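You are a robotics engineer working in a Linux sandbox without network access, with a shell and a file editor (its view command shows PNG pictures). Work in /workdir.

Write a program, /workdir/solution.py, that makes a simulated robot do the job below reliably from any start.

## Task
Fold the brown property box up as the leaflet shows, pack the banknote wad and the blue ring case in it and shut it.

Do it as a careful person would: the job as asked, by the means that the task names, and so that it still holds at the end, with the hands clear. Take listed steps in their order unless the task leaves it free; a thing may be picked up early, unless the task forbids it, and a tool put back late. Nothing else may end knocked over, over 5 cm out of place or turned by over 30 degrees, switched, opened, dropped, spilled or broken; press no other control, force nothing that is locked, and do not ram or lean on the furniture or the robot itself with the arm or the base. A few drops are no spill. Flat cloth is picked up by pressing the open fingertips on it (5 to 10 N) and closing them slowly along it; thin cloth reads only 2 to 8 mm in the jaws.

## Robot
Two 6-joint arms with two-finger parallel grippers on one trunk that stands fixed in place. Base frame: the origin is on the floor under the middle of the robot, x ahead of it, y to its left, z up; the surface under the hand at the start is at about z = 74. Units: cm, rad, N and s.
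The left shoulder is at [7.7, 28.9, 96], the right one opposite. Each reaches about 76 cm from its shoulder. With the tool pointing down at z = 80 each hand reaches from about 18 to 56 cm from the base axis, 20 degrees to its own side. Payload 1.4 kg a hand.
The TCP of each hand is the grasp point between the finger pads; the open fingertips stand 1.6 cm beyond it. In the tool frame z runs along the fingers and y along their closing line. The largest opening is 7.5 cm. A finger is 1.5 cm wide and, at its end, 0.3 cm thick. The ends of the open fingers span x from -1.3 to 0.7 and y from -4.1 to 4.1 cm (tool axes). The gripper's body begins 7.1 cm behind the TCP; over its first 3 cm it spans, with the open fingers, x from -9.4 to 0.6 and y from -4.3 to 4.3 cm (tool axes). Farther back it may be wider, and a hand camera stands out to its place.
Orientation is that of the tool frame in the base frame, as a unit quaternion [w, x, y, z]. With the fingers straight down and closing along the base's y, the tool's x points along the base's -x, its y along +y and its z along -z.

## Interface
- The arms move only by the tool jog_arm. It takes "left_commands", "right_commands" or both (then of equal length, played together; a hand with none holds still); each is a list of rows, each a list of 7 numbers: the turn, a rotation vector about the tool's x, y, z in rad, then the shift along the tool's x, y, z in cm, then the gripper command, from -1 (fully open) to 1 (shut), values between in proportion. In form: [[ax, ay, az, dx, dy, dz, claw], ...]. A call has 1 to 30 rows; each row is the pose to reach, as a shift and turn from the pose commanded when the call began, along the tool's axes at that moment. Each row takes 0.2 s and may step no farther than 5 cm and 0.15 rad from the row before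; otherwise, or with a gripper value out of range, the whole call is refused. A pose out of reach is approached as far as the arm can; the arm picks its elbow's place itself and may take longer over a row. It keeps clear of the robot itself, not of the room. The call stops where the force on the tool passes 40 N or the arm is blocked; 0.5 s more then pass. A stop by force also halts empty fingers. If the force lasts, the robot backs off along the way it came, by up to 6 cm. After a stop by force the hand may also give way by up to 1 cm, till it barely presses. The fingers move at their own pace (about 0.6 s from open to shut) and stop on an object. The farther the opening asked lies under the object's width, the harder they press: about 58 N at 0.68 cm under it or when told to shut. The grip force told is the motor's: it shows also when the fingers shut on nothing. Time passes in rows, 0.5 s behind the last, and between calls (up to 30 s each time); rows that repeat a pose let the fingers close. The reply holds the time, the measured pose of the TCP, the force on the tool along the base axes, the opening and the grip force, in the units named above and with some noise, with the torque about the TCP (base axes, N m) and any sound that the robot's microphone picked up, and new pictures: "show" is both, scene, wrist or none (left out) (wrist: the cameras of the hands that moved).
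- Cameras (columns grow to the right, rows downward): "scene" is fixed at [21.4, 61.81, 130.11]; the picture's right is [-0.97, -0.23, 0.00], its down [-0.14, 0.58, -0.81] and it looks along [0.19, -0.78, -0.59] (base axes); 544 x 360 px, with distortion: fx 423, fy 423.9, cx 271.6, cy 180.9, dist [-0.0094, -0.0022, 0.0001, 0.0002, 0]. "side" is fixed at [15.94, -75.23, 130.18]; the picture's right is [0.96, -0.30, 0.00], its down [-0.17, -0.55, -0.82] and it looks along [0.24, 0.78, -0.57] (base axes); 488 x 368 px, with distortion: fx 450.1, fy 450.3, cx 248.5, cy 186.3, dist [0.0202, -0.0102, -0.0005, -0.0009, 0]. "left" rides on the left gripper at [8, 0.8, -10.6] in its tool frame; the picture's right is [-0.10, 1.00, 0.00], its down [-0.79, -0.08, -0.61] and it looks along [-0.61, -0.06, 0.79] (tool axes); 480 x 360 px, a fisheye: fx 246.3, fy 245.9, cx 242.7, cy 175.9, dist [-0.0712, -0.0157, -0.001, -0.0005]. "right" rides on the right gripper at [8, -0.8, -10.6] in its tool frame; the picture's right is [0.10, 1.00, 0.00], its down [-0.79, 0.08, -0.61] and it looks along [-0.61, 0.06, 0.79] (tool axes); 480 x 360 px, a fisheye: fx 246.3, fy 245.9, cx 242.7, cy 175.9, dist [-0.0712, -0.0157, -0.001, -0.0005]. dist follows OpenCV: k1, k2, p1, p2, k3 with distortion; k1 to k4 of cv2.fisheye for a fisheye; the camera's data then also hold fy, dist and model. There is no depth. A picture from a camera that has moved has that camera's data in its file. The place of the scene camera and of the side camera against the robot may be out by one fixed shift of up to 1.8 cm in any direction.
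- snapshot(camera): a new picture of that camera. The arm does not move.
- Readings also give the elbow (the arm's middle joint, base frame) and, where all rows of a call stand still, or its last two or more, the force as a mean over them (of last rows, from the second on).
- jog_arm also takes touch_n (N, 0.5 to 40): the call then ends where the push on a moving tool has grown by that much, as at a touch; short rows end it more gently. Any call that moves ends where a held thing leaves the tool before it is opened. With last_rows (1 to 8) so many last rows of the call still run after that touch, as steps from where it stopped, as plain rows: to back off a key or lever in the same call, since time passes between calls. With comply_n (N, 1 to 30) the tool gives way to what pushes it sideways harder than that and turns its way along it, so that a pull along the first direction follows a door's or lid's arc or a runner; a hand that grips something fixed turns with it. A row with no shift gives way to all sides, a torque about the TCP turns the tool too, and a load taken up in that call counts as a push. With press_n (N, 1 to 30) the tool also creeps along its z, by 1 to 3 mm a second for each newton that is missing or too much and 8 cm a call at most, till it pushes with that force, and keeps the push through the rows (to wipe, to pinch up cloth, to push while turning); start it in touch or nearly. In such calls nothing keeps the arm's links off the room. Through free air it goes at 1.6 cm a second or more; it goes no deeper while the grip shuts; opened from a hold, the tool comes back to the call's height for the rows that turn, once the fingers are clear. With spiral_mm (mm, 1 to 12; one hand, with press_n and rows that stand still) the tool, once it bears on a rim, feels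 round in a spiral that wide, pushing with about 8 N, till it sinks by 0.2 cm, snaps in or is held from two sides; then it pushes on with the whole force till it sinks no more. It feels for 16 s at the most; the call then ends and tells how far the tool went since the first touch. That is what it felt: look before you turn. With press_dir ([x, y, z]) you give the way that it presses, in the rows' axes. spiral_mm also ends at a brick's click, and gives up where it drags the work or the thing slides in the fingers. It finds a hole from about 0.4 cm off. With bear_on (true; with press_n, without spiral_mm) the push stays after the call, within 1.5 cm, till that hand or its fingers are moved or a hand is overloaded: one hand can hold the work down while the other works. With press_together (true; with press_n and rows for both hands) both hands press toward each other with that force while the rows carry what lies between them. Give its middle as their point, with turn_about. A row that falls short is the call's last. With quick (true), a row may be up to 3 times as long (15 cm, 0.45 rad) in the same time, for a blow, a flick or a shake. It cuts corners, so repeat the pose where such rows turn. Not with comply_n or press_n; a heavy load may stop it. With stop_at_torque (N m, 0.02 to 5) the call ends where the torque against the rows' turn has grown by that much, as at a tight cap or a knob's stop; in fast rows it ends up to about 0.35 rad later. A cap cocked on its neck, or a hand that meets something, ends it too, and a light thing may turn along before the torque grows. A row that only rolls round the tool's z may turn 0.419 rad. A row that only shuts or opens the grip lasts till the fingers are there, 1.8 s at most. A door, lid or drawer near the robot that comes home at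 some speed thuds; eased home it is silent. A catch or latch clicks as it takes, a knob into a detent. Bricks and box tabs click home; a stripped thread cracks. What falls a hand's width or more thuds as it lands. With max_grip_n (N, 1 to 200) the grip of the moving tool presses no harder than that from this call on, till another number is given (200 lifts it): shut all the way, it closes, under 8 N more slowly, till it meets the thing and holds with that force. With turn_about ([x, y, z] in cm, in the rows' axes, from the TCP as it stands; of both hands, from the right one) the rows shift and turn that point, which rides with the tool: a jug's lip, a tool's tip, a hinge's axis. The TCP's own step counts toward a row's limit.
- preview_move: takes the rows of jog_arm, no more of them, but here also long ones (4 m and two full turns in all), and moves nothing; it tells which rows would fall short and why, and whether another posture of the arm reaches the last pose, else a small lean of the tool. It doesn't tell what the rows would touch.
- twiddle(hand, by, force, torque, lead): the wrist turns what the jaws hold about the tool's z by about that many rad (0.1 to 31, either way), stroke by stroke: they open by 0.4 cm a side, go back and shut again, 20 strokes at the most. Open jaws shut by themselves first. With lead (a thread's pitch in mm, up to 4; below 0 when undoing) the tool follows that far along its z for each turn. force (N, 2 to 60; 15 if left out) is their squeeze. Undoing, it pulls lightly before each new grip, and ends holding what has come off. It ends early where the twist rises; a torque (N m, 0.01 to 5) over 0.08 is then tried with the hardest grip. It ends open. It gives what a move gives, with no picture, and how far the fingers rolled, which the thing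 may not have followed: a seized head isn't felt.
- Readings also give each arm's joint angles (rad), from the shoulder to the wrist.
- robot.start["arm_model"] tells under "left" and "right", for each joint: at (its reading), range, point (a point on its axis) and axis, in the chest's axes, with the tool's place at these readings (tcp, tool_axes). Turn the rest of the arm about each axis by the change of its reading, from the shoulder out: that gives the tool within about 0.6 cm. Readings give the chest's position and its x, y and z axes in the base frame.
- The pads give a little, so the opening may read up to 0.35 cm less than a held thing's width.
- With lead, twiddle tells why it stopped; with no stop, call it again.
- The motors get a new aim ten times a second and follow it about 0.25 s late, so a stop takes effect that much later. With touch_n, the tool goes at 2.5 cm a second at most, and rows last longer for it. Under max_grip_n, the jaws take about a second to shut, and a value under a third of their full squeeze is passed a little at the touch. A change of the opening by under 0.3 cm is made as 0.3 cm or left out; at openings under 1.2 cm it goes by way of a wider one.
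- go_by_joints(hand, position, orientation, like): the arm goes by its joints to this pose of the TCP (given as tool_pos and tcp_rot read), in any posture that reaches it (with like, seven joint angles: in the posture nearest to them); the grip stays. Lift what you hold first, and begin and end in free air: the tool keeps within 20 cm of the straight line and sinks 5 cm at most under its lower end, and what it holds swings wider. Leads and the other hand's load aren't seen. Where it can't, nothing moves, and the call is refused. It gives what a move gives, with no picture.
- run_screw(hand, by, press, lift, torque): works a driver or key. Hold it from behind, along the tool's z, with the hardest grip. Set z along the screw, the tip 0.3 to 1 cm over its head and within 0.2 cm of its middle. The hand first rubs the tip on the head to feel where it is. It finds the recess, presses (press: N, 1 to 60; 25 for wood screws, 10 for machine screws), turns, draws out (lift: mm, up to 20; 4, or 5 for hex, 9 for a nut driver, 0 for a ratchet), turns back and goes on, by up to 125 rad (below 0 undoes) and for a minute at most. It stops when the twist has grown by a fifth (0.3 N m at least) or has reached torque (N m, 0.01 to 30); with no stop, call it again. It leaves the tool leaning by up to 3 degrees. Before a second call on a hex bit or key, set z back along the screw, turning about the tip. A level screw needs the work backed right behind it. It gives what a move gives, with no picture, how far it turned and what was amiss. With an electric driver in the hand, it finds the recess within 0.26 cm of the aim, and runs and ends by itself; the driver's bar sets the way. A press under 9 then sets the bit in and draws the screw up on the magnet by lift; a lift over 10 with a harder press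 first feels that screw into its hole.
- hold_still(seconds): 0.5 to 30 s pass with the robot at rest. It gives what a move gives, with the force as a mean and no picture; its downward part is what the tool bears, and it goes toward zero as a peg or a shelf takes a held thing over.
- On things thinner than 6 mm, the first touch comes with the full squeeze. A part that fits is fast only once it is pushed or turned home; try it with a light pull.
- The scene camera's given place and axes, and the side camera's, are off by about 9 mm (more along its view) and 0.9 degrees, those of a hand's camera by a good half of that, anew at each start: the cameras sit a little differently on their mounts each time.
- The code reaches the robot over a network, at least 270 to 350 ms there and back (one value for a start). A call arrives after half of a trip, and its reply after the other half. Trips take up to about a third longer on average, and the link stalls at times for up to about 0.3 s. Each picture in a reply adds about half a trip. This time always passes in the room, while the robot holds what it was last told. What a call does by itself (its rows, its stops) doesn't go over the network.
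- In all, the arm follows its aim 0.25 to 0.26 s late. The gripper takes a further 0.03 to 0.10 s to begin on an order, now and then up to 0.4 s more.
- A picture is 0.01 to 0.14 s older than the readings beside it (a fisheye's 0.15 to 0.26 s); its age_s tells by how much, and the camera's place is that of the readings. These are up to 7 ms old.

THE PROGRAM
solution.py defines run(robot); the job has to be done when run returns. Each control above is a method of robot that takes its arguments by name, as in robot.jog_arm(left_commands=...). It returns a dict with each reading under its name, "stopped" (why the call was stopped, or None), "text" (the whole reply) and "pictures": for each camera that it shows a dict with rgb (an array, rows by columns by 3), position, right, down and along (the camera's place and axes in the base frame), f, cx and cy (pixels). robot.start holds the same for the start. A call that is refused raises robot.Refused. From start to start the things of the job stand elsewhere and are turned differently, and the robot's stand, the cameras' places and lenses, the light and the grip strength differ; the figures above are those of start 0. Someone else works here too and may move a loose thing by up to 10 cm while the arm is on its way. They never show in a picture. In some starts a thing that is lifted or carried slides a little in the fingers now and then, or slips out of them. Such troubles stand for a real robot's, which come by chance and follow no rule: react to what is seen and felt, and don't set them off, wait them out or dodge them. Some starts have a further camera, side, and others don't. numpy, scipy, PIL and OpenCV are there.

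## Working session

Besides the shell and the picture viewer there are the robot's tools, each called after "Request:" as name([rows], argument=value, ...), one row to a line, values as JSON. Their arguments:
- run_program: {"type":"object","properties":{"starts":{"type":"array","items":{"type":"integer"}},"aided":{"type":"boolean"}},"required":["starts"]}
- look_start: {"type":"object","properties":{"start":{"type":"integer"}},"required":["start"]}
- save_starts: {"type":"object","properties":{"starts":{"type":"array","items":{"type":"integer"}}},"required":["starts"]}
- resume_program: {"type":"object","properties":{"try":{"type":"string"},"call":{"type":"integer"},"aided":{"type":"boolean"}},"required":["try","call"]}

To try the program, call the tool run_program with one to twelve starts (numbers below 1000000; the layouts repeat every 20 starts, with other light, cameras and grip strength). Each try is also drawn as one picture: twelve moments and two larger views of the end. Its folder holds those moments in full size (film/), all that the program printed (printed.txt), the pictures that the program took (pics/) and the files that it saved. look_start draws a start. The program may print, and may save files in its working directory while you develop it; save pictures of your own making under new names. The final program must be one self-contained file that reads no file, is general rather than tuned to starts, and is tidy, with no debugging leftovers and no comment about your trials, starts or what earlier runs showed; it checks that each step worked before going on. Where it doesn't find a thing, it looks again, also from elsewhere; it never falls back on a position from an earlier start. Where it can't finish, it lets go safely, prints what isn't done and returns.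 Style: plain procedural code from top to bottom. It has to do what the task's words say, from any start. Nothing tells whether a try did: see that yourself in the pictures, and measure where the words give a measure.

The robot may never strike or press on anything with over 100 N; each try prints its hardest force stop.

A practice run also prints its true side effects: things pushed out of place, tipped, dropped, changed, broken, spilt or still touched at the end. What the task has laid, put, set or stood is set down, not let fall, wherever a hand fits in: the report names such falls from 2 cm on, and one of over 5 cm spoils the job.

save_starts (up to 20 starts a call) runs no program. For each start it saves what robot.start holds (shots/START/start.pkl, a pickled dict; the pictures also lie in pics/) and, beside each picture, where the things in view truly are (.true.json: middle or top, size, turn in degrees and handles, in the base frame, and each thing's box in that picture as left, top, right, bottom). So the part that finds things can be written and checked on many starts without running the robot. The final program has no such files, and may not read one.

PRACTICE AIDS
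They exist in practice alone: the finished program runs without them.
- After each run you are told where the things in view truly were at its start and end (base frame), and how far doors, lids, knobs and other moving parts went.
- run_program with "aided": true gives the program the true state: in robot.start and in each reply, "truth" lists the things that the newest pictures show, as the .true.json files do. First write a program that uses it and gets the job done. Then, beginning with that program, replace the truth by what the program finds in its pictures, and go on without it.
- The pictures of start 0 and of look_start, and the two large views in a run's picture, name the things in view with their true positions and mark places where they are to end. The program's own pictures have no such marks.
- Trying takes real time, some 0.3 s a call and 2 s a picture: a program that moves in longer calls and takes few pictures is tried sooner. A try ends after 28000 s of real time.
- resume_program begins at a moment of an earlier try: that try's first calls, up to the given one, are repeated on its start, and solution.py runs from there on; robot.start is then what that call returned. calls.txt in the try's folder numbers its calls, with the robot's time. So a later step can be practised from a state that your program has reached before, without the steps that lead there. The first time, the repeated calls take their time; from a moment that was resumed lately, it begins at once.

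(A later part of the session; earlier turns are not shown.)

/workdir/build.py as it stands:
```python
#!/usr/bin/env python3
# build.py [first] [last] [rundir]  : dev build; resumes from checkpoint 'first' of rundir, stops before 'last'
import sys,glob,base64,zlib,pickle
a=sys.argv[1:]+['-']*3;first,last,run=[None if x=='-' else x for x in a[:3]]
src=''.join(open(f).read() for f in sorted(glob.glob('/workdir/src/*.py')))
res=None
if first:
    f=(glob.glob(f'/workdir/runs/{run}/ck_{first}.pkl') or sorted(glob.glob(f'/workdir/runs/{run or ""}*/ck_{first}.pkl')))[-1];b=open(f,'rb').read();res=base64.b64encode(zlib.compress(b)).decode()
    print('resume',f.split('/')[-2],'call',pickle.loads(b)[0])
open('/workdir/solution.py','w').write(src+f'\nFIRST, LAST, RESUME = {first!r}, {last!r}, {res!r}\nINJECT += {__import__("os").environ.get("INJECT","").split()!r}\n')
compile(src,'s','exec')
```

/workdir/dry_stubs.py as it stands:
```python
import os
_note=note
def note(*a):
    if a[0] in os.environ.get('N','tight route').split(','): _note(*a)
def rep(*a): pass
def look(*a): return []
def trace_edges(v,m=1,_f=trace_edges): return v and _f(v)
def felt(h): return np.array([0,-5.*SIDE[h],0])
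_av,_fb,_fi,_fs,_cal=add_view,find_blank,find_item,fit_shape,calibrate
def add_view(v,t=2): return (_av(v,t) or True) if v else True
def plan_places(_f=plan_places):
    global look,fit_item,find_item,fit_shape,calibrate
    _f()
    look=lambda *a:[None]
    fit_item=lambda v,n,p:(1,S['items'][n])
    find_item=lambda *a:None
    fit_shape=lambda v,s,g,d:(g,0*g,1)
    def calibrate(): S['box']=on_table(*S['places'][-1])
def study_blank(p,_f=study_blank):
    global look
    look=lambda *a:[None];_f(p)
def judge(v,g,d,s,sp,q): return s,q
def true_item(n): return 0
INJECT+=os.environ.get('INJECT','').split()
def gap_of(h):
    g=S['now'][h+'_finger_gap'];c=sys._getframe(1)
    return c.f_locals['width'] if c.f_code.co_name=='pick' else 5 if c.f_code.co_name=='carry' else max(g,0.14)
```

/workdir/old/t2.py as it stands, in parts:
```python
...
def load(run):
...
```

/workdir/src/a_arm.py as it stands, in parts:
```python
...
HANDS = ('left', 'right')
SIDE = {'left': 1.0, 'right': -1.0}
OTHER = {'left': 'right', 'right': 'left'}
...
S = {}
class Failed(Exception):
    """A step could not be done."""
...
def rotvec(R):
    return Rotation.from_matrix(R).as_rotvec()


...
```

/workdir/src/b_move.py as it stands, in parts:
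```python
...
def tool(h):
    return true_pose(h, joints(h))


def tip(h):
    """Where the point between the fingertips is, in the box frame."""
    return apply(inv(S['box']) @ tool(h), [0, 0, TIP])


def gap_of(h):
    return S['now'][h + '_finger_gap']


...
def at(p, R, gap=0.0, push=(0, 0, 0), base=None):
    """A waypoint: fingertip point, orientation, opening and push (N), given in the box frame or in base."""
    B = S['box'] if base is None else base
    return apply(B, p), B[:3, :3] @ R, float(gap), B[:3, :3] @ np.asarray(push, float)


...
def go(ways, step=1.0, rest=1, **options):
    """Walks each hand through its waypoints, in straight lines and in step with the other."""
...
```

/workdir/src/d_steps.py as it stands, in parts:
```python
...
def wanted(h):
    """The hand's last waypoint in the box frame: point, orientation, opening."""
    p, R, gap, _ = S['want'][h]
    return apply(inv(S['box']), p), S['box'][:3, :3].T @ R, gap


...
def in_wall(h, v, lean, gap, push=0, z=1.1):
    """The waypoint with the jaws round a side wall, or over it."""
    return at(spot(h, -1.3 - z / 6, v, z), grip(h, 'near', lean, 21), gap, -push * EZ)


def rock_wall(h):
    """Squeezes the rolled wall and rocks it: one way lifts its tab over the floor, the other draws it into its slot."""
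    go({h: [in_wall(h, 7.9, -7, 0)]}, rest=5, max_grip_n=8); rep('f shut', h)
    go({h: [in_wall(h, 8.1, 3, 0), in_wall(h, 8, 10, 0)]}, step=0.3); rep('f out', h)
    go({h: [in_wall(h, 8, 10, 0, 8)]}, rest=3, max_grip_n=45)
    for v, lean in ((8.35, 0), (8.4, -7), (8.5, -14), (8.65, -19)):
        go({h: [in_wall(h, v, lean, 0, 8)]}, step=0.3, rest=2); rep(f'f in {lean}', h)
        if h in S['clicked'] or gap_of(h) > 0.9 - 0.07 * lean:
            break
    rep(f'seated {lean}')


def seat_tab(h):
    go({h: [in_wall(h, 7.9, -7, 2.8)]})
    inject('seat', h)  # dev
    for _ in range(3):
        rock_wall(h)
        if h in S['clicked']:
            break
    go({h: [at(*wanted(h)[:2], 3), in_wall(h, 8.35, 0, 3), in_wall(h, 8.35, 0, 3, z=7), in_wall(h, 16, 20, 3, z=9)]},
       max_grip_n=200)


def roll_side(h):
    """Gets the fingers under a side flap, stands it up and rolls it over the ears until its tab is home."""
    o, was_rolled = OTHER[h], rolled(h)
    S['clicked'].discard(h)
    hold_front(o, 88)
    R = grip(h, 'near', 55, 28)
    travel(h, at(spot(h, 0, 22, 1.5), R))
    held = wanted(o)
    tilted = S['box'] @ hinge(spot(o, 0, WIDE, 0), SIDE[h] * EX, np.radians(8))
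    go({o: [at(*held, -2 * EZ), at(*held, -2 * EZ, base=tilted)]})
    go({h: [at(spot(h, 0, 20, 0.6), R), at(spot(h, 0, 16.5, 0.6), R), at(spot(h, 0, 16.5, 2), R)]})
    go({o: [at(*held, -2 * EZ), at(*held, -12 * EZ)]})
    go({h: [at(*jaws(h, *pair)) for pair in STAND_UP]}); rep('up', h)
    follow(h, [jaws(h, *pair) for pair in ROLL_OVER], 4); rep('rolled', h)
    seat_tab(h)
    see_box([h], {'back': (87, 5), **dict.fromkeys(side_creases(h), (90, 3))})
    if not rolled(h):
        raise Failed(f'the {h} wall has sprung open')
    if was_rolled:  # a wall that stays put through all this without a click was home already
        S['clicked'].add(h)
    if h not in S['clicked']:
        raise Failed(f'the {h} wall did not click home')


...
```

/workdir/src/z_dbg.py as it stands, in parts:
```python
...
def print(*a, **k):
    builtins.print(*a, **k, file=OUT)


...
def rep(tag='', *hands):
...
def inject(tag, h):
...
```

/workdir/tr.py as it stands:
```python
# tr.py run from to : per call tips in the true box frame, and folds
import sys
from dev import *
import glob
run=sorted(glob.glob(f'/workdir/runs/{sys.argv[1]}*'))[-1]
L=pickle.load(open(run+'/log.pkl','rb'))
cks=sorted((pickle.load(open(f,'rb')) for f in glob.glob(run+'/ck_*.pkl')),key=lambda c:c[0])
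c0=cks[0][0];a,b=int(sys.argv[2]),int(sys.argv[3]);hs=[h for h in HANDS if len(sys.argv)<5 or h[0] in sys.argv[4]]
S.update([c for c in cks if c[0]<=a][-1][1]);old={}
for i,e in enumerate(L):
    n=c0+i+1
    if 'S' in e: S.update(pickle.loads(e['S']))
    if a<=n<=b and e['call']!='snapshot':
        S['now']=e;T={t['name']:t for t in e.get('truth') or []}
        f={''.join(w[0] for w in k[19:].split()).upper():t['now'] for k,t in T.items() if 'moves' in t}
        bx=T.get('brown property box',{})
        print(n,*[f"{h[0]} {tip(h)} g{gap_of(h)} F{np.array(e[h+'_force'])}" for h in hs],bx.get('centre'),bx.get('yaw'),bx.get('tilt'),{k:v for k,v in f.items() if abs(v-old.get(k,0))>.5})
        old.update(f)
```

```bash
cd /workdir && export OMP_NUM_THREADS=1 OPENBLAS_NUM_THREADS=1; cat > _t.py <<'EOF'
import sys
from dev import *
import glob
for run in sorted(glob.glob('/workdir/runs/07[69]_start*')):
    if not glob.glob(run+'/ck_*.pkl'): continue
    L=pickle.load(open(run+'/log.pkl','rb'))
    cks=sorted((pickle.load(open(f,'rb')) for f in glob.glob(run+'/ck_*.pkl')),key=lambda c:c[0])
    c0=cks[0][0]
    S.update(cks[-1][1])
    out=[]
    for i,e in enumerate(L):
        if 'S' in e: S.update(pickle.loads(e['S']))
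        if e['call']=='snapshot' or 'box' not in S or i<200 or i+3>=len(L): continue
        S['now']=e
        for h in HANDS:
            p=tip(h)
            if abs(p[0])<1.5 and abs(SIDE[h]*p[1]-16.4)<1 and abs(p[2]-2.1)<0.8 and gap_of(h)<0.2:
                def st(e):
                    T={t['name']:t for t in e.get('truth') or []}
                    b=T.get('brown property box',{})
                    return b.get('centre'),b.get('tilt'),T.get('brown property box %s outer wall'%h,{}).get('now')
                o=OTHER[h]
                S['now']=L[i-2]; a=tip(o); R0=tool(o)[:3,:3]
                S['now']=L[i-1]; b=tip(o); R1=tool(o)[:3,:3]
                print(run[-12:],h[0],st(L[i-2]),st(L[i-1]),st(L[i]),st(L[i+1])[2],(b-a).round(1),np.degrees(rotvec(R1@R0.T)).round(1), L[i-1][o+'_finger_force'])
EOF
python3 _t.py
```

```text
076_start115 r ([37.6, -1.5, 74.1], 0, 0.5) ([37.7, -1.4, 75.3], 8, 0.5) ([37.7, -1.4, 75.3], 8, 4.6) 14.8 [0.4 0.2 0.9] [-8.5 -0.7  0.3] 54.0
076_start115 r ([37.7, -1.4, 75.3], 8, 0.5) ([37.7, -1.4, 75.3], 8, 4.6) ([37.6, -1.2, 74.1], 0, 14.8) 89.3 [0. 0. 0.] [0. 0. 0.] 53.9
076_start115 r ([37.6, -1.3, 74.1], 0, None) ([37.5, -1.2, 75.2], 7, None) ([37.5, -1.2, 75.2], 7, 89.6) 89.6 [0.4 0.5 0.8] [-8.  -0.4  0.4] 54.2
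076_start115 r ([37.5, -1.2, 75.2], 7, None) ([37.5, -1.2, 75.2], 7, 89.6) ([37.5, -1.2, 74.1], 0, 89.6) 89.6 [0. 0. 0.] [0. 0. 0.] 54.4
076_start115 l ([37.6, -1.2, 74.1], 1, 0.7) ([37.6, -1.3, 75.3], 8, 0.7) ([37.6, -1.3, 75.3], 8, 5.2) 15.9 [ 0.2 -0.4  0.8] [ 8.3 -0.  -0.1] 54.1
076_start115 l ([37.6, -1.3, 75.3], 8, 0.7) ([37.6, -1.3, 75.3], 8, 5.2) ([37.6, -1.3, 74.1], 0, 15.9) 90.5 [0.1 0.  0. ] [ 0.  -0.1  0. ] 53.7
076_start116 r ([41.9, -1.1, 74.1], 0, 0.6) ([41.8, -0.9, 75.2], 8, 0.6) ([41.8, -0.9, 75.2], 8, 4.2) 15.0 [0.2 0.3 0.9] [-8.4 -0.7 -0.1] 57.2
076_start116 r ([41.8, -0.9, 75.2], 8, 0.6) ([41.8, -0.9, 75.2], 8, 4.2) ([41.7, -0.9, 74.1], 0, 15.0) 90.5 [0. 0. 0.] [0. 0. 0.] 57.3
076_start116 r ([42.2, -1.0, 74.1], 0, 52.2) ([42.1, -0.8, 75.2], 8, 52.1) ([42.1, -0.8, 75.2], 8, 52.1) 52.1 [0.2 0.5 0.8] [-8.3 -0.8  0.1] 56.8
076_start116 r ([42.1, -0.8, 75.2], 8, 52.1) ([42.1, -0.8, 75.2], 8, 52.1) ([42.0, -0.8, 74.1], 0, 52.1) 62.5 [0. 0. 0.] [0. 0. 0.] 57.5
076_start116 l ([42.4, -0.7, 74.1], 0, 0.9) ([42.5, -0.9, 75.3], 8, 0.9) ([42.5, -0.9, 75.3], 8, 4.7) 15.2 [ 0.3 -0.5  0.9] [ 8.4 -0.2 -0.2] 56.8
076_start116 l ([42.5, -0.9, 75.3], 8, 0.9) ([42.5, -0.9, 75.3], 8, 4.7) ([42.5, -0.9, 74.1], 0, 15.2) 90.3 [0. 0. 0.] [0. 0. 0.] 57.0
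076_start118 r ([36.8, -0.6, 74.1], 0, 0.5) ([36.8, -0.4, 75.2], 8, 0.5) ([36.8, -0.4, 75.2], 8, 5.7) 16.5 [0.2 0.2 0.8] [-8.3 -0.3  0.3] 53.1
076_start118 r ([36.8, -0.4, 75.2], 8, 0.5) ([36.8, -0.4, 75.2], 8, 5.7) ([36.7, -0.5, 74.1], 0, 16.5) 90.5 [0. 0. 0.] [0. 0. 0.] 52.9
076_start118 r ([36.8, -0.6, 74.1], 0, 52.2) ([36.7, -0.3, 75.2], 7, 52.1) ([36.7, -0.3, 75.2], 7, 52.1) 52.1 [0.1 0.5 0.8] [-8.2  0.2  0.3] 53.5
076_start118 r ([36.7, -0.3, 75.2], 7, 52.1) ([36.7, -0.3, 75.2], 7, 52.1) ([36.6, -0.3, 74.1], 0, 52.1) 60.9 [0. 0. 0.] [0. 0. 0.] 52.7
076_start118 r ([37.7, -0.4, 74.1], 0, 89.6) ([37.7, -0.3, 75.2], 7, None) ([37.7, -0.3, 75.2], 7, 89.6) 89.6 [0.2 0.3 0.8] [-8.2  0.1  0. ] 53.2
076_start118 r ([37.7, -0.3, 75.2], 7, None) ([37.7, -0.3, 75.2], 7, 89.6) ([37.6, -0.2, 74.1], 0, 89.6) 89.6 [-0. -0.  0.] [-0.1  0.  -0.1] 52.9
076_start118 l ([37.7, -0.3, 74.1], 0, 0.9) ([37.7, -0.4, 75.2], 7, 0.9) ([37.7, -0.4, 75.2], 7, 5.6) 15.4 [ 0.2 -0.4  0.8] [ 8.1  0.2 -0.3] 53.3
076_start118 l ([37.7, -0.4, 75.2], 7, 0.9) ([37.7, -0.4, 75.2], 7, 5.6) ([37.7, -0.5, 74.1], 0, 15.4) 89.3 [0. 0. 0.] [0. 0. 0.] 53.1
076_start204 r ([37.4, -0.7, 74.1], 0, 0.5) ([37.5, -0.6, 75.2], 8, 0.5) ([37.5, -0.6, 75.2], 8, 5.2) 15.0 [0.3 0.3 0.8] [-8.2 -0.5  0.3] 56.8
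076_start204 r ([37.5, -0.6, 75.2], 8, 0.5) ([37.5, -0.6, 75.2], 8, 5.2) ([37.3, -0.4, 74.1], 0, 15.0) 89.3 [0. 0. 0.] [0. 0. 0.] 56.8
076_start204 r ([37.5, -0.7, 74.1], 0, 89.6) ([37.5, -0.5, 75.3], 8, None) ([37.5, -0.5, 75.3], 8, 89.6) 89.6 [0.2 0.5 0.8] [-8.3 -0.1  0.1] 56.9
076_start204 r ([37.5, -0.5, 75.3], 8, None) ([37.5, -0.5, 75.3], 8, 89.6) ([37.4, -0.5, 74.1], 0, 89.6) 89.6 [-0.  0. -0.] [0. 0. 0.] 56.8
076_start204 l ([37.3, -0.8, 74.2], 1, 0.9) ([37.2, -1.0, 75.2], 7, 0.9) ([37.2, -1.0, 75.2], 7, 5.1) 13.8 [ 0.2 -0.4  0.8] [ 7.9  0.  -0. ] 56.7
076_start204 l ([37.2, -1.0, 75.2], 7, 0.9) ([37.2, -1.0, 75.2], 7, 5.1) ([37.1, -1.1, 74.1], 0, 13.8) 90.0 [0. 0. 0.] [0. 0. 0.] 56.9
076_start206 r ([37.3, 0.2, 74.1], 0, 0.6) ([37.3, 0.3, 75.2], 8, 0.6) ([37.3, 0.3, 75.2], 8, 3.8) 14.3 [0.1 0.3 0.8] [-8.6 -0.3  0.1] 53.9
076_start206 r ([37.3, 0.3, 75.2], 8, 0.6) ([37.3, 0.3, 75.2], 8, 3.8) ([37.3, 0.3, 74.1], 0, 14.3) 89.4 [0. 0. 0.] [0. 0. 0.] 54.3
076_start206 l ([37.5, 0.2, 74.1], 0, 0.9) ([37.6, 0.0, 75.2], 8, 0.9) ([37.6, 0.0, 75.2], 8, 4.5) 13.7 [ 0.3 -0.4  0.8] [ 8.4 -0.4 -0.4] 54.0
076_start206 l ([37.6, 0.0, 75.2], 8, 0.9) ([37.6, 0.0, 75.2], 8, 4.5) ([37.5, -0.2, 74.1], 0, 13.7) 88.0 [0. 0. 0.] [0. 0. 0.] 53.8
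076_start207 r ([42.3, -1.6, 74.1], 0, 0.5) ([42.3, -1.5, 75.2], 7, 0.5) ([42.3, -1.5, 75.2], 7, 4.3) 13.5 [0.5 0.4 1.1] [-7.9 -1.1  0.4] 53.6
076_start207 r ([42.3, -1.5, 75.2], 7, 0.5) ([42.3, -1.5, 75.2], 7, 4.3) ([42.2, -1.4, 74.1], 0, 13.5) 89.2 [0. 0. 0.] [0. 0. 0.] 53.7
076_start207 r ([42.5, -1.4, 74.1], 0, 52.1) ([42.6, -1.3, 75.3], 8, 52.1) ([42.6, -1.3, 75.3], 8, 52.1) 52.1 [0.6 0.5 1.1] [-8.5 -0.4  0.8] 53.9
076_start207 r ([42.6, -1.3, 75.3], 8, 52.1) ([42.6, -1.3, 75.3], 8, 52.1) ([42.4, -1.3, 74.1], 0, 52.1) 59.4 [0. 0. 0.] [0. 0. 0.] 53.6
076_start207 l ([42.5, -1.3, 74.2], 1, 0.9) ([42.6, -1.4, 75.3], 7, 0.9) ([42.6, -1.4, 75.3], 7, 5.0) 15.0 [ 0.2 -0.4  0.8] [ 7.8 -0.5 -0.3] 54.2
076_start207 l ([42.6, -1.4, 75.3], 7, 0.9) ([42.6, -1.4, 75.3], 7, 5.0) ([42.6, -1.3, 74.2], 1, 15.0) 90.3 [0. 0. 0.] [0. 0. 0.] 54.4
076_start213 r ([38.0, -0.9, 74.1], 0, 0.5) ([38.1, -0.8, 75.2], 7, 0.5) ([38.1, -0.8, 75.2], 7, 4.8) 15.5 [0.4 0.3 0.9] [-8.  -0.4  0.5] 58.9
076_start213 r ([38.1, -0.8, 75.2], 7, 0.5) ([38.1, -0.8, 75.2], 7, 4.8) ([38.1, -0.9, 74.1], 0, 15.5) 90.5 [0. 0. 0.] [0. 0. 0.] 58.9
076_start213 l ([38.3, -0.9, 74.1], 0, 0.9) ([38.3, -1.0, 75.3], 8, 0.9) ([38.3, -1.0, 75.3], 8, 5.1) 16.1 [ 0.2 -0.4  0.9] [8.6 0.  0. ] 59.5
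076_start213 l ([38.3, -1.0, 75.3], 8, 0.9) ([38.3, -1.0, 75.3], 8, 5.1) ([38.3, -1.0, 74.1], 0, 16.1) 90.5 [0. 0. 0.] [0. 0. 0.] 59.4
076_start217 r ([38.4, 0.3, 74.1], 0, 0.5) ([38.4, 0.5, 75.2], 7, 0.5) ([38.4, 0.4, 75.2], 7, 4.5) 14.7 [-0.1  0.3  0.7] [-8.1  0.3 -0.4] 60.0
076_start217 r ([38.4, 0.5, 75.2], 7, 0.5) ([38.4, 0.4, 75.2], 7, 4.5) ([38.4, 0.4, 74.1], 0, 14.7) 90.4 [0. 0. 0.] [0. 0. 0.] 60.3
076_start217 r ([38.5, 0.2, 74.1], 0, 52.1) ([38.5, 0.3, 75.3], 8, 52.1) ([38.5, 0.3, 75.3], 8, 52.1) 52.1 [-0.2  0.3  0.7] [-8.6  0.  -0.5] 59.8
076_start217 r ([38.5, 0.3, 75.3], 8, 52.1) ([38.5, 0.3, 75.3], 8, 52.1) ([38.5, 0.3, 74.1], 0, 52.1) 59.9 [0. 0. 0.] [0. 0. 0.] 60.0
076_start217 r ([40.1, 0.1, 74.1], 0, None) ([40.1, 0.2, 75.2], 7, None) ([40.1, 0.2, 75.2], 7, 89.6) 89.6 [-0.1  0.3  0.7] [-8.1  0.2 -0.4] 60.0
076_start217 r ([40.1, 0.2, 75.2], 7, None) ([40.1, 0.2, 75.2], 7, 89.6) ([40.1, 0.1, 74.1], 0, 89.6) 89.6 [0. 0. 0.] [0. 0. 0.] 59.9
076_start217 l ([38.2, 0.3, 74.1], 0, 0.8) ([38.1, 0.1, 75.2], 7, 0.8) ([38.1, 0.1, 75.2], 7, 5.7) 15.8 [ 0.5 -0.6  0.8] [ 7.7 -0.8 -0.5] 59.7
076_start217 l ([38.1, 0.1, 75.2], 7, 0.8) ([38.1, 0.1, 75.2], 7, 5.7) ([38.0, 0.1, 74.1], 0, 15.8) 90.2 [0. 0. 0.] [0. 0. 0.] 59.8
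076_start219 r ([38.0, -1.3, 74.1], 0, 0.5) ([38.1, -1.2, 75.2], 7, 0.5) ([38.1, -1.2, 75.2], 7, 4.4) 14.8 [0.3 0.2 1. ] [-8.3 -1.2  0.2] 57.4
076_start219 r ([38.1, -1.2, 75.2], 7, 0.5) ([38.1, -1.2, 75.2], 7, 4.4) ([38.0, -1.2, 74.1], 0, 14.8) 90.6 [0. 0. 0.] [0. 0. 0.] 56.4
076_start219 l ([36.8, -0.7, 74.1], 0, 0.7) ([37.1, -1.0, 75.2], 8, 0.7) ([37.1, -1.0, 75.2], 8, 2.6) 2.6 [ 0.6 -0.5  0.9] [ 8.1 -0.2 -0.5] 56.9
076_start219 l ([37.1, -1.0, 75.2], 8, 0.7) ([37.1, -1.0, 75.2], 8, 2.6) ([37.1, -1.2, 74.1], 0, 2.6) 2.4 [ 0. -0. -0.] [-0. -0. -0.] 57.3
/076_start22 r ([36.6, -0.9, 74.1], 0, 0.5) ([36.6, -0.7, 75.3], 8, 0.5) ([36.6, -0.7, 75.3], 8, 4.8) 16.6 [0.1 0.3 0.8] [-8.7 -0.5 -0.2] 56.9
/076_start22 r ([36.6, -0.7, 75.3], 8, 0.5) ([36.6, -0.7, 75.3], 8, 4.8) ([36.6, -0.7, 74.1], 0, 16.6) 90.2 [0. 0. 0.] [0. 0. 0.] 56.8
/076_start22 l ([37.0, -0.7, 74.1], 1, 0.9) ([36.9, -1.0, 75.2], 7, 0.9) ([36.9, -1.0, 75.2], 7, 4.9) 14.5 [ 0.2 -0.6  0.7] [ 7.8  0.  -0.2] 57.0
/076_start22 l ([36.9, -1.0, 75.2], 7, 0.9) ([36.9, -1.0, 75.2], 7, 4.9) ([36.9, -0.9, 74.1], 0, 14.5) 88.9 [0. 0. 0.] [0. 0. 0.] 56.9
079_start300 r ([37.7, 0.2, 74.1], 0, 0.5) ([37.7, 0.4, 75.2], 7, 0.5) ([37.7, 0.4, 75.2], 7, 5.5) 16.0 [0.1 0.3 0.7] [-7.9 -0.3 -0.2] 58.5
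079_start300 r ([37.7, 0.4, 75.2], 7, 0.5) ([37.7, 0.4, 75.2], 7, 5.5) ([37.7, 0.3, 74.1], 0, 16.0) 90.6 [0. 0. 0.] [0. 0. 0.] 57.5
079_start300 l ([37.8, 0.3, 74.2], 1, 0.8) ([37.9, 0.1, 75.3], 8, 0.8) ([37.9, 0.1, 75.3], 8, 4.8) 15.1 [ 0.4 -0.5  0.9] [ 8.3 -0.  -0.7] 57.1
079_start300 l ([37.9, 0.1, 75.3], 8, 0.8) ([37.9, 0.1, 75.3], 8, 4.8) ([37.8, 0.1, 74.1], 0, 15.1) 89.6 [0. 0. 0.] [0. 0. 0.] 57.4
079_start302 r ([38.0, -1.0, 74.1], 0, 0.5) ([37.9, -0.8, 75.2], 8, 0.5) ([37.9, -0.8, 75.2], 8, 3.9) 14.7 [-0.   0.3  0.8] [-8.4 -0.5 -0.3] 56.5
079_start302 r ([37.9, -0.8, 75.2], 8, 0.5) ([37.9, -0.8, 75.2], 8, 3.9) ([37.9, -0.8, 74.1], 0, 14.7) 90.3 [0. 0. 0.] [0. 0. 0.] 56.8
079_start302 l ([37.8, -0.8, 74.1], 0, 0.9) ([37.9, -1.1, 75.2], 7, 0.9) ([37.9, -1.1, 75.2], 7, 4.7) 13.5 [ 0.2 -0.3  0.8] [ 8.  -0.1 -0.3] 56.9
079_start302 l ([37.9, -1.1, 75.2], 7, 0.9) ([37.9, -1.1, 75.2], 7, 4.7) ([37.8, -1.3, 74.1], 0, 13.5) 88.7 [0. 0. 0.] [0. 0. 0.] 57.1
079_start303 r ([37.6, 0.0, 74.1], 0, 0.6) ([37.6, 0.1, 75.2], 7, 0.6) ([37.6, 0.1, 75.2], 7, 5.6) 16.5 [0.  0.1 0.8] [-8.3 -0.4  0. ] 52.5
079_start303 r ([37.6, 0.1, 75.2], 7, 0.6) ([37.6, 0.1, 75.2], 7, 5.6) ([37.6, 0.0, 74.1], 0, 16.5) 90.5 [ 0.  0. -0.] [ 0.1 -0.   0.1] 52.2
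079_start303 l ([37.9, -0.1, 74.2], 1, 0.9) ([37.5, -0.9, 74.1], 0, 0.0) ([37.5, -0.9, 74.1], 0, 0.0) 0.9 [-0.3 -0.7  0.2] [ 7.4  1.  -0.2] 52.9
079_start303 l ([37.5, -0.9, 74.1], 0, 0.0) ([37.5, -0.9, 74.1], 0, 0.0) ([37.7, 0.3, 74.1], 0, 0.9) 0.9 [ 0. -0.  0.] [ 0.  -0.  -0.1] 53.3
079_start303 l ([37.8, 0.0, 74.4], 3, 0.8) ([37.7, -0.1, 75.5], 8, 0.8) ([37.7, -0.1, 75.4], 8, 5.4) 15.6 [ 0.2 -0.3  0.8] [ 8.1 -0.7  0. ] 53.1
079_start303 l ([37.7, -0.1, 75.5], 8, 0.8) ([37.7, -0.1, 75.4], 8, 5.4) ([37.7, -0.1, 74.3], 2, 15.6) 90.5 [0. 0. 0.] [0. 0. 0.] 52.7
079_start307 r ([42.0, -0.9, 74.1], 0, 0.5) ([42.0, -0.8, 75.2], 8, 0.5) ([42.0, -0.8, 75.2], 8, 4.1) 14.1 [0.4 0.3 0.9] [-8.1 -1.   0.5] 54.0
079_start307 r ([42.0, -0.8, 75.2], 8, 0.5) ([42.0, -0.8, 75.2], 8, 4.1) ([41.9, -0.7, 74.1], 0, 14.1) 88.0 [0. 0. 0.] [0. 0. 0.] 54.0
079_start307 l ([41.9, -0.8, 74.1], 0, 0.8) ([41.9, -0.9, 75.2], 7, 0.8) ([41.9, -0.9, 75.2], 7, 4.7) 14.2 [ 0.2 -0.5  0.8] [ 8.  -0.2 -0.1] 53.7
079_start307 l ([41.9, -0.9, 75.2], 7, 0.8) ([41.9, -0.9, 75.2], 7, 4.7) ([41.8, -1.0, 74.1], 0, 14.2) 89.5 [0. 0. 0.] [0. 0. 0.] 54.1
079_start308 r ([40.7, -1.4, 74.1], 0, 0.6) ([40.7, -1.3, 75.2], 8, 0.6) ([40.7, -1.3, 75.2], 8, 4.8) 16.0 [0.2 0.2 0.9] [-8.1 -0.8 -0.3] 53.9
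079_start308 r ([40.7, -1.3, 75.2], 8, 0.6) ([40.7, -1.3, 75.2], 8, 4.8) ([40.7, -1.4, 74.1], 0, 16.0) 90.3 [0. 0. 0.] [0. 0. 0.] 54.5
079_start308 l ([40.8, -1.4, 74.1], 0, 0.8) ([40.8, -1.5, 75.2], 7, 0.8) ([40.8, -1.5, 75.2], 7, 4.9) 15.0 [ 0.4 -0.4  0.9] [ 8.1 -0.2 -0.2] 54.0
079_start308 l ([40.8, -1.5, 75.2], 7, 0.8) ([40.8, -1.5, 75.2], 7, 4.9) ([40.7, -1.6, 74.1], 0, 15.0) 89.1 [0. 0. 0.] [0. 0. 0.] 53.6
079_start309 r ([37.3, -0.7, 74.1], 0, 0.5) ([37.3, -0.6, 75.2], 8, 0.5) ([37.3, -0.6, 75.2], 8, 5.0) 15.5 [0.1 0.2 0.8] [-8.4 -0.4  0. ] 59.5
079_start309 r ([37.3, -0.6, 75.2], 8, 0.5) ([37.3, -0.6, 75.2], 8, 5.0) ([37.3, -0.6, 74.1], 0, 15.5) 89.6 [0. 0. 0.] [0. 0. 0.] 59.4
079_start309 l ([37.3, -0.5, 74.1], 0, 0.8) ([37.3, -0.8, 75.2], 7, 0.8) ([37.3, -0.8, 75.2], 7, 5.1) 15.2 [ 0.3 -0.6  0.8] [ 7.9  0.3 -0.5] 59.7
079_start309 l ([37.3, -0.8, 75.2], 7, 0.8) ([37.3, -0.8, 75.2], 7, 5.1) ([37.3, -0.7, 74.1], 0, 15.2) 90.5 [0. 0. 0.] [0. 0. 0.] 60.1
079_start310 r ([37.8, -0.6, 74.1], 0, 0.6) ([37.8, -0.5, 75.2], 8, 0.6) ([37.8, -0.5, 75.2], 8, 3.8) 14.0 [0.4 0.2 0.9] [-8.3 -0.7  0.1] 58.9
079_start310 r ([37.8, -0.5, 75.2], 8, 0.6) ([37.8, -0.5, 75.2], 8, 3.8) ([37.7, -0.5, 74.1], 0, 14.0) 89.5 [-0. -0.  0.] [-0.1  0.  -0.1] 59.2
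079_start310 l ([37.8, -0.5, 74.2], 1, 0.8) ([37.8, -0.7, 75.4], 8, 0.8) ([37.8, -0.7, 75.4], 8, 4.1) 16.0 [ 0.1 -0.4  0.7] [ 8.8 -0.3  0.2] 59.2
079_start310 l ([37.8, -0.7, 75.4], 8, 0.8) ([37.8, -0.7, 75.4], 8, 4.1) ([37.8, -0.6, 74.1], 1, 16.0) 90.5 [-0.  0.  0.] [ 0.  -0.1  0.1] 59.1
079_start311 r ([37.6, -0.2, 74.1], 0, 0.6) ([37.6, -0.1, 75.2], 8, 0.6) ([37.6, -0.1, 75.2], 8, 4.2) 14.1 [0.3 0.3 0.8] [-8.1 -0.9  0.2] 56.1
079_start311 r ([37.6, -0.1, 75.2], 8, 0.6) ([37.6, -0.1, 75.2], 8, 4.2) ([37.4, -0.1, 74.1], 0, 14.1) 89.8 [0. 0. 0.] [0. 0. 0.] 55.9
079_start311 l ([37.4, 0.0, 74.2], 1, 0.8) ([37.4, -0.1, 75.2], 7, 0.8) ([37.4, -0.1, 75.2], 7, 5.5) 15.7 [ 0.4 -0.4  0.8] [ 7.8 -0.5 -0.4] 56.1
079_start311 l ([37.4, -0.1, 75.2], 7, 0.8) ([37.4, -0.1, 75.2], 7, 5.5) ([37.4, -0.1, 74.2], 1, 15.7) 90.6 [0. 0. 0.] [0. 0. 0.] 56.4
079_start313 r ([38.1, -0.7, 74.1], 0, 0.6) ([38.1, -0.6, 75.2], 8, 0.6) ([38.1, -0.6, 75.2], 8, 4.6) 15.1 [0.3 0.3 0.8] [-8.1 -1.1  0.1] 59.5
079_start313 r ([38.1, -0.6, 75.2], 8, 0.6) ([38.1, -0.6, 75.2], 8, 4.6) ([38.1, -0.6, 74.1], 0, 15.1) 90.0 [0. 0. 0.] [0. 0. 0.] 58.7
079_start313 l ([38.1, -0.6, 74.1], 0, 0.9) ([38.1, -0.7, 75.3], 8, 0.9) ([38.1, -0.7, 75.3], 8, 4.9) 15.5 [ 0.1 -0.4  0.8] [ 8.2 -0.2  0.1] 59.3
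079_start313 l ([38.1, -0.7, 75.3], 8, 0.9) ([38.1, -0.7, 75.3], 8, 4.9) ([38.1, -0.7, 74.1], 0, 15.5) 90.5 [0. 0. 0.] [0. 0. 0.] 59.1
079_start315 r ([37.9, -0.4, 74.1], 0, 0.6) ([37.9, -0.3, 75.3], 8, 0.6) ([37.9, -0.3, 75.3], 8, 3.3) 13.9 [0.3 0.3 0.8] [-8.4 -0.6 -0. ] 53.7
079_start315 r ([37.9, -0.3, 75.3], 8, 0.6) ([37.9, -0.3, 75.3], 8, 3.3) ([37.9, -0.2, 74.1], 0, 13.9) 89.0 [0. 0. 0.] [0. 0. 0.] 54.0
079_start315 l ([37.9, -0.2, 74.1], 0, 0.9) ([37.9, -0.4, 75.2], 8, 0.9) ([37.9, -0.4, 75.2], 8, 4.1) 15.1 [ 0.2 -0.4  0.7] [ 8.1 -0.  -0.5] 53.8
079_start315 l ([37.9, -0.4, 75.2], 8, 0.9) ([37.9, -0.4, 75.2], 8, 4.1) ([37.9, -0.3, 74.1], 0, 15.1) 90.5 [0. 0. 0.] [0. 0. 0.] 53.7
079_start316 r ([41.8, -0.9, 74.1], 0, 0.5) ([41.9, -0.8, 75.2], 7, 0.5) ([41.9, -0.8, 75.2], 7, 4.5) 14.6 [0.2 0.2 0.9] [-8.1 -0.5  0.1] 57.3
079_start316 r ([41.9, -0.8, 75.2], 7, 0.5) ([41.9, -0.8, 75.2], 7, 4.5) ([41.9, -0.8, 74.1], 0, 14.6) 90.0 [0. 0. 0.] [0. 0. 0.] 57.0
079_start316 l ([42.1, -1.0, 74.2], 1, 0.8) ([42.1, -1.2, 75.3], 8, 0.8) ([42.1, -1.2, 75.3], 8, 4.4) 14.9 [ 0.2 -0.6  0.8] [ 8.1 -0.1 -0.3] 57.4
079_start316 l ([42.1, -1.2, 75.3], 8, 0.8) ([42.1, -1.2, 75.3], 8, 4.4) ([42.0, -1.2, 74.1], 1, 14.9) 89.1 [0. 0. 0.] [0. 0. 0.] 57.5
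079_start319 r ([38.5, -0.4, 74.1], 0, 0.5) ([38.5, -0.3, 75.2], 8, 0.5) ([38.5, -0.3, 75.2], 8, 4.0) 14.1 [0.3 0.3 0.9] [-8.2 -0.8 -0.2] 57.3
079_start319 r ([38.5, -0.3, 75.2], 8, 0.5) ([38.5, -0.3, 75.2], 8, 4.0) ([38.4, -0.2, 74.1], 0, 14.1) 88.8 [0. 0. 0.] [0. 0. 0.] 57.3
079_start319 l ([38.5, -0.1, 74.1], 0, 0.8) ([38.5, -0.3, 75.3], 8, 0.8) ([38.5, -0.3, 75.2], 8, 4.6) 15.4 [ 0.3 -0.3  0.9] [ 8.3 -0.8 -0.1] 57.2
079_start319 l ([38.5, -0.3, 75.3], 8, 0.8) ([38.5, -0.3, 75.2], 8, 4.6) ([38.5, -0.3, 74.1], 0, 15.4) 89.7 [ 0.1 -0.1  0. ] [ 0.  -0.  -0.1] 57.2
```

```bash
cd /workdir && export OMP_NUM_THREADS=1 OPENBLAS_NUM_THREADS=1; python3 tr.py 079_start308 346 352 2>&1 | cut -c1-200; python3 tr.py 079_start309 360 363 2>&1 | cut -c1-200; grep -A3 "^\[350\]" runs/079_start308/out.txt | cut -c1-400 | head
```

```text
346 l [-1.71  8.03  1.35] g0.9 F[ 2.6 -6.2 10.2] r [-5.02 -3.99  2.46] g0.14 F[ 0.6  0.8 12. ] [40.8, -1.6, 74.2] -89.0 1 {'LFE': 89.4, 'LIW': 108.1, 'LOW': 89.5, 'LWT': 68.8, 'LBE': 89.4, 'FW': 88.9,
347 l [-1.72  8.1   1.23] g0.58 F[-1.7  3.1 11.1] r [-5.   -3.98  2.47] g0.14 F[ 0.1 -0.5 11.8] [40.7, -1.5, 74.1] -89.0 0 {'LIW': 99.4, 'LWT': 81.1}
348 l [-1.77  8.14  1.21] g0.68 F[-6.9  9.7 11.8] r [-4.98 -4.01  2.45] g0.14 F[-0.5 -1.4 12.5] [40.7, -1.5, 74.1] -89.0 0 {'LIW': 94.6, 'LOW': 90.5, 'LWT': 86.0}
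349 l [-1.83  8.24  1.17] g1.08 F[-7.5 11.2 11.4] r [-5.   -4.02  2.44] g0.14 F[-1.6 -1.5 13.3] [40.7, -1.6, 74.1] -89.0 0 {'LIW': 83.7, 'LWT': 96.9}
350 l [-2.17  8.54  0.49] g1.91 F[0.1 0.2 0.7] r [-4.69 -3.77  2.81] g0.14 F[0.5 0.3 0.4] [40.7, -1.5, 74.1] -89.0 0 {'LOW': 89.5, 'LIW': 85.6, 'LWT': 93.6, 'BW': 89.1}
351 l [-4.45  8.16  6.81] g3.02 F[ 1.7  0.6 -1.6] r [-4.71 -3.82  2.78] g0.14 F[-0.6  0.1  0.3] [40.7, -1.6, 74.1] -89.0 0 {}
352 l [-11.06  31.69  14.63] g7.49 F[ 6.3 -2.2  0.4] r [-4.71 -3.82  2.78] g0.14 F[-0.4 -0.9  1.3] [40.7, -1.6, 74.1] -89.0 0 {'L': -0.9}
360 l [-1.46  8.04  1.1 ] g0.55 F[-3.   3.6  9.9] r [-4.78 -3.95  2.52] g0.15 F[-1.2 -0.3 11.9] [37.3, -0.6, 74.1] -91.0 0 {'LFE': 89.5, 'LIW': 101.9, 'LOW': 90.1, 'LWT': 78.6, 'LBE': 89.5, 'FW': 88.1
361 l [-1.5   8.15  1.07] g0.69 F[-5.4 11.9 10.1] r [-4.73 -4.    2.52] g0.15 F[-1.3 -1.8 13.6] [37.3, -0.7, 74.1] -91.0 0 {'LIW': 97.2, 'LWT': 83.4}
362 l [-1.5   8.19  1.09] g1.09 F[-5.1 13.  11.2] r [-4.72 -4.08  2.5 ] g0.15 F[-1.4 -3.1 13.8] [37.4, -0.7, 74.1] -91.0 0 {'LIW': 85.9, 'LWT': 94.8}
363 l [-2.76 15.92  9.01] g2.96 F[ 3.7 -1.8 -1. ] r [-4.77 -4.03  2.5 ] g0.15 F[-1.6 -0.2 11.5] [37.4, -0.7, 74.2] -91.0 1 {'FW': 88.9, 'LWT': 92.5, 'BW': 89.2, 'LOW': 89.4, 'LIW': 86.7, 'L': -0.7}
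[350] >> ['stopped in row 2 (left hand): the force on the tool passed its limit at 40 N (the readings are from after the stop); the commanded pose is now the measured one']
Trying to roll the left wall in: a move was cut short.
[350] play:375 < go:393 < seat_tab:1782 < roll_side:1800
[350] == before recover box [40.7, -1.5, 74.1] y1 t0 back=89.1 LI=85.6 LO=89.5 LT=93.6
[360] see q0.82 front=87~1 back=89~1 LO=88~1 LT=77~11 LI=101~11 LFE=95~2 LBE=96~2 LW=1~2 RFE=115~9 err [ 0.16 -0.23  0.15] LT-17 LI+16 WRONG
[360] == before pack_b box [40.7, -1.6, 74.1] y1 t0 lid=-0.9
[366] item banknote wad [45.04 39.39 91.12] [44.82 39.25 90.31] 0.81 0.72 [-0.78  0.65  0.31]
```

```bash
cd /workdir && cat ed.py | head -30 && cat > _e.py <<'EOF'
from ed import *
import re
p='src/d_steps.py'
s=open(p).read()
old=s[s.index('def rock_wall(h):'):s.index('def roll_side(h):')]
new='''def rock_wall(h):
    """Squeezes the rolled wall and rocks it: one way lifts its tab over the floor, the other draws it into its slot.
    Tells whether the whole wall was in the jaws, and not an ear alone."""
    go({h: [in_wall(h, 7.9, -7, 0)]}, rest=5, max_grip_n=8); rep('f shut', h)
    go({h: [in_wall(h, 8.1, 3, 0), in_wall(h, 8, 10, 0)]}, step=0.3); rep('f out', h)
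    if gap_of(h) < 0.65:
        return False
    go({h: [in_wall(h, 8, 10, 0, 8)]}, rest=3, max_grip_n=45)
    for v, lean in ((8.35, 0), (8.4, -7), (8.5, -14), (8.65, -19)):
        go({h: [in_wall(h, v, lean, 0, 8)]}, step=0.3, rest=2); rep(f'f in {lean}', h)
        if h in S['clicked'] or gap_of(h) > 0.9 - 0.07 * lean:
            break
    rep(f'seated {lean}')
    return True


def seat_tab(h):
    go({h: [in_wall(h, 7.9, -7, 2.8)]})
    inject('seat', h)  # dev
    for _ in range(3):
        whole = rock_wall(h)
        if h in S['clicked'] or not whole:
            break
    p, R, _ = wanted(h)
    go({h: [at(p, R), at(p, R, 3), in_wall(h, 8.35, 0, 3), in_wall(h, 8.35, 0, 3, z=7), in_wall(h, 16, 20, 3, z=9)]},
       max_grip_n=200)
    if not whole:
        raise Failed(f'the fingers missed the {h} flap')


'''
open(p,'w').write(s.replace(old,new))
EOF
python3 _e.py; export OMP_NUM_THREADS=1 OPENBLAS_NUM_THREADS=1; ./build.py >/dev/null; time ./dry.py 47,55 2>&1 | tail -12 | cut -c1-200; cat final.py
```

```text
def sub(f,*pairs):
    f='/workdir/src/'+f if '/' not in f else f
    s=open(f).read()
    for a,b in zip(pairs[::2],pairs[1::2]):
        assert a in s,(f,a)
        s=s.replace(a,b)
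    open(f,'w').write(s)
def func(f,text):
    """replace (or append) top-level functions"""
    import re
    f='/workdir/src/'+f if '/' not in f else f
    s=open(f).read()
    for blk in re.split(r'\n(?=def )','\n'+text.strip())[1:]:
        name=re.match(r'def (\w+)',blk)[1]
        m=re.search(r'^def '+name+r'\(.*?(?=^[^\s)]|\Z)',s,re.S|re.M)
        s=s[:m.start()]+blk.rstrip()+'\n\n\n'+s[m.end():] if m else s.rstrip()+'\n\n\n'+blk.rstrip()+'\n\n\n'
    open(f,'w').write(s)
def cut(f,name):
    import re
    f='/workdir/src/'+f;s=open(f).read()
    m=re.search(r'^def '+name+r'\(.*?(?=^[^\s)]|\Z)',s,re.S|re.M)
    open(f,'w').write(s[:m.start()]+s[m.end():]);return m[0].rstrip()+'\n\n\n'
def before(f,name,text):
    sub(f,f'\ndef {name}(','\n'+text.strip()+f'\n\n\ndef {name}(')
def move(f,name,ahead,g=None): before(g or f,ahead,cut(f,name))
room*10,arm,slab,table,hand,box,things
== 47 moves,rows [198, 1905]
Trying to roll the right wall in: the fingers missed the right flap.
Not done: roll the right wall in, roll the left wall in, pack the banknote wad, pack the ring case, shut the lid.
== 55 moves,rows [190, 1884]
Trying to roll the right wall in: the fingers missed the right flap.
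Not done: roll the right wall in, roll the left wall in, pack the banknote wad, pack the ring case, shut the lid.
#!/usr/bin/env python3
# final.py [out]: strips the dev hooks and writes the clean program
import glob,re,sys,ast
out=[]
for f in sorted(glob.glob('/workdir/src/[a-y]*.py')):
    for l in open(f).read().rstrip().split('\n')+['','']:
        if l.endswith('# dev') or re.match(r'\s*(if .*: )?(rep|note)\(',l): continue
        out.append(re.sub(r'; (rep|note)\(.*','',l))
s=re.sub(r'\n{4,}','\n\n\n','\n'.join(out)).rstrip()+'\n'
t=ast.parse(s)
names=[n.id for n in ast.walk(t) if isinstance(n,ast.Name) and isinstance(n.ctx,ast.Load)]
defs=[n.name for n in t.body if isinstance(n,(ast.FunctionDef,ast.ClassDef))]+[x.id for n in t.body if isinstance(n,ast.Assign) for y in n.targets for x in ast.walk(y) if isinstance(x,ast.Name)]
print('unused',[d for d in defs if d not in names and d!='run'],'twice',{d for d in defs if defs.count(d)>1})
import builtins
known=set(defs)|set(dir(builtins))|{(a.asname or a.name) for n in t.body if isinstance(n,(ast.Import,ast.ImportFrom)) for a in n.names}
for n in t.body:
    if isinstance(n,ast.FunctionDef):
        w=list(ast.walk(n));st={x.id for x in w if isinstance(x,ast.Name) and not isinstance(x.ctx,ast.Load)}|{x.arg for x in w if isinstance(x,ast.arg)}|{x.name for x in w[1:] if isinstance(x,(ast.FunctionDef,ast.ExceptHandler))}
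        ld={x.id for x in w if isinstance(x,ast.Name) and isinstance(x.ctx,ast.Load)}
        if ld-st-known or st-ld-{'_',None}: print(n.name,'undefined',ld-st-known,'unused',st-ld-{'_',None})
print('lines',s.count('\n'),'long',[i+1 for i,l in enumerate(s.split('\n')) if len(l)>130])
open((sys.argv[1:]+['/workdir/solution.py'])[0],'w').write(s)
real	0m16.138s
user	0m31.517s
sys	0m0.314s
```

```bash
cd /workdir && grep -n "gap" dry.py dry_stubs.py | cut -c1-220
```

```text
dry.py:28:            j=np.zeros(7);j[G['LIVE']]=q[h];S['now'][h+'_joint angles']=j;S['now'][h+'_finger_gap']=paths[h][-1][2]
dry_stubs.py:25:def gap_of(h):
dry_stubs.py:26:    g=S['now'][h+'_finger_gap'];c=sys._getframe(1)
```

```bash
cd /workdir && sed -n 24,36p dry_stubs.py | cut -c1-220
```

```text
INJECT+=os.environ.get('INJECT','').split()
def gap_of(h):
    g=S['now'][h+'_finger_gap'];c=sys._getframe(1)
    return c.f_locals['width'] if c.f_code.co_name=='pick' else 5 if c.f_code.co_name=='carry' else max(g,0.14)
```

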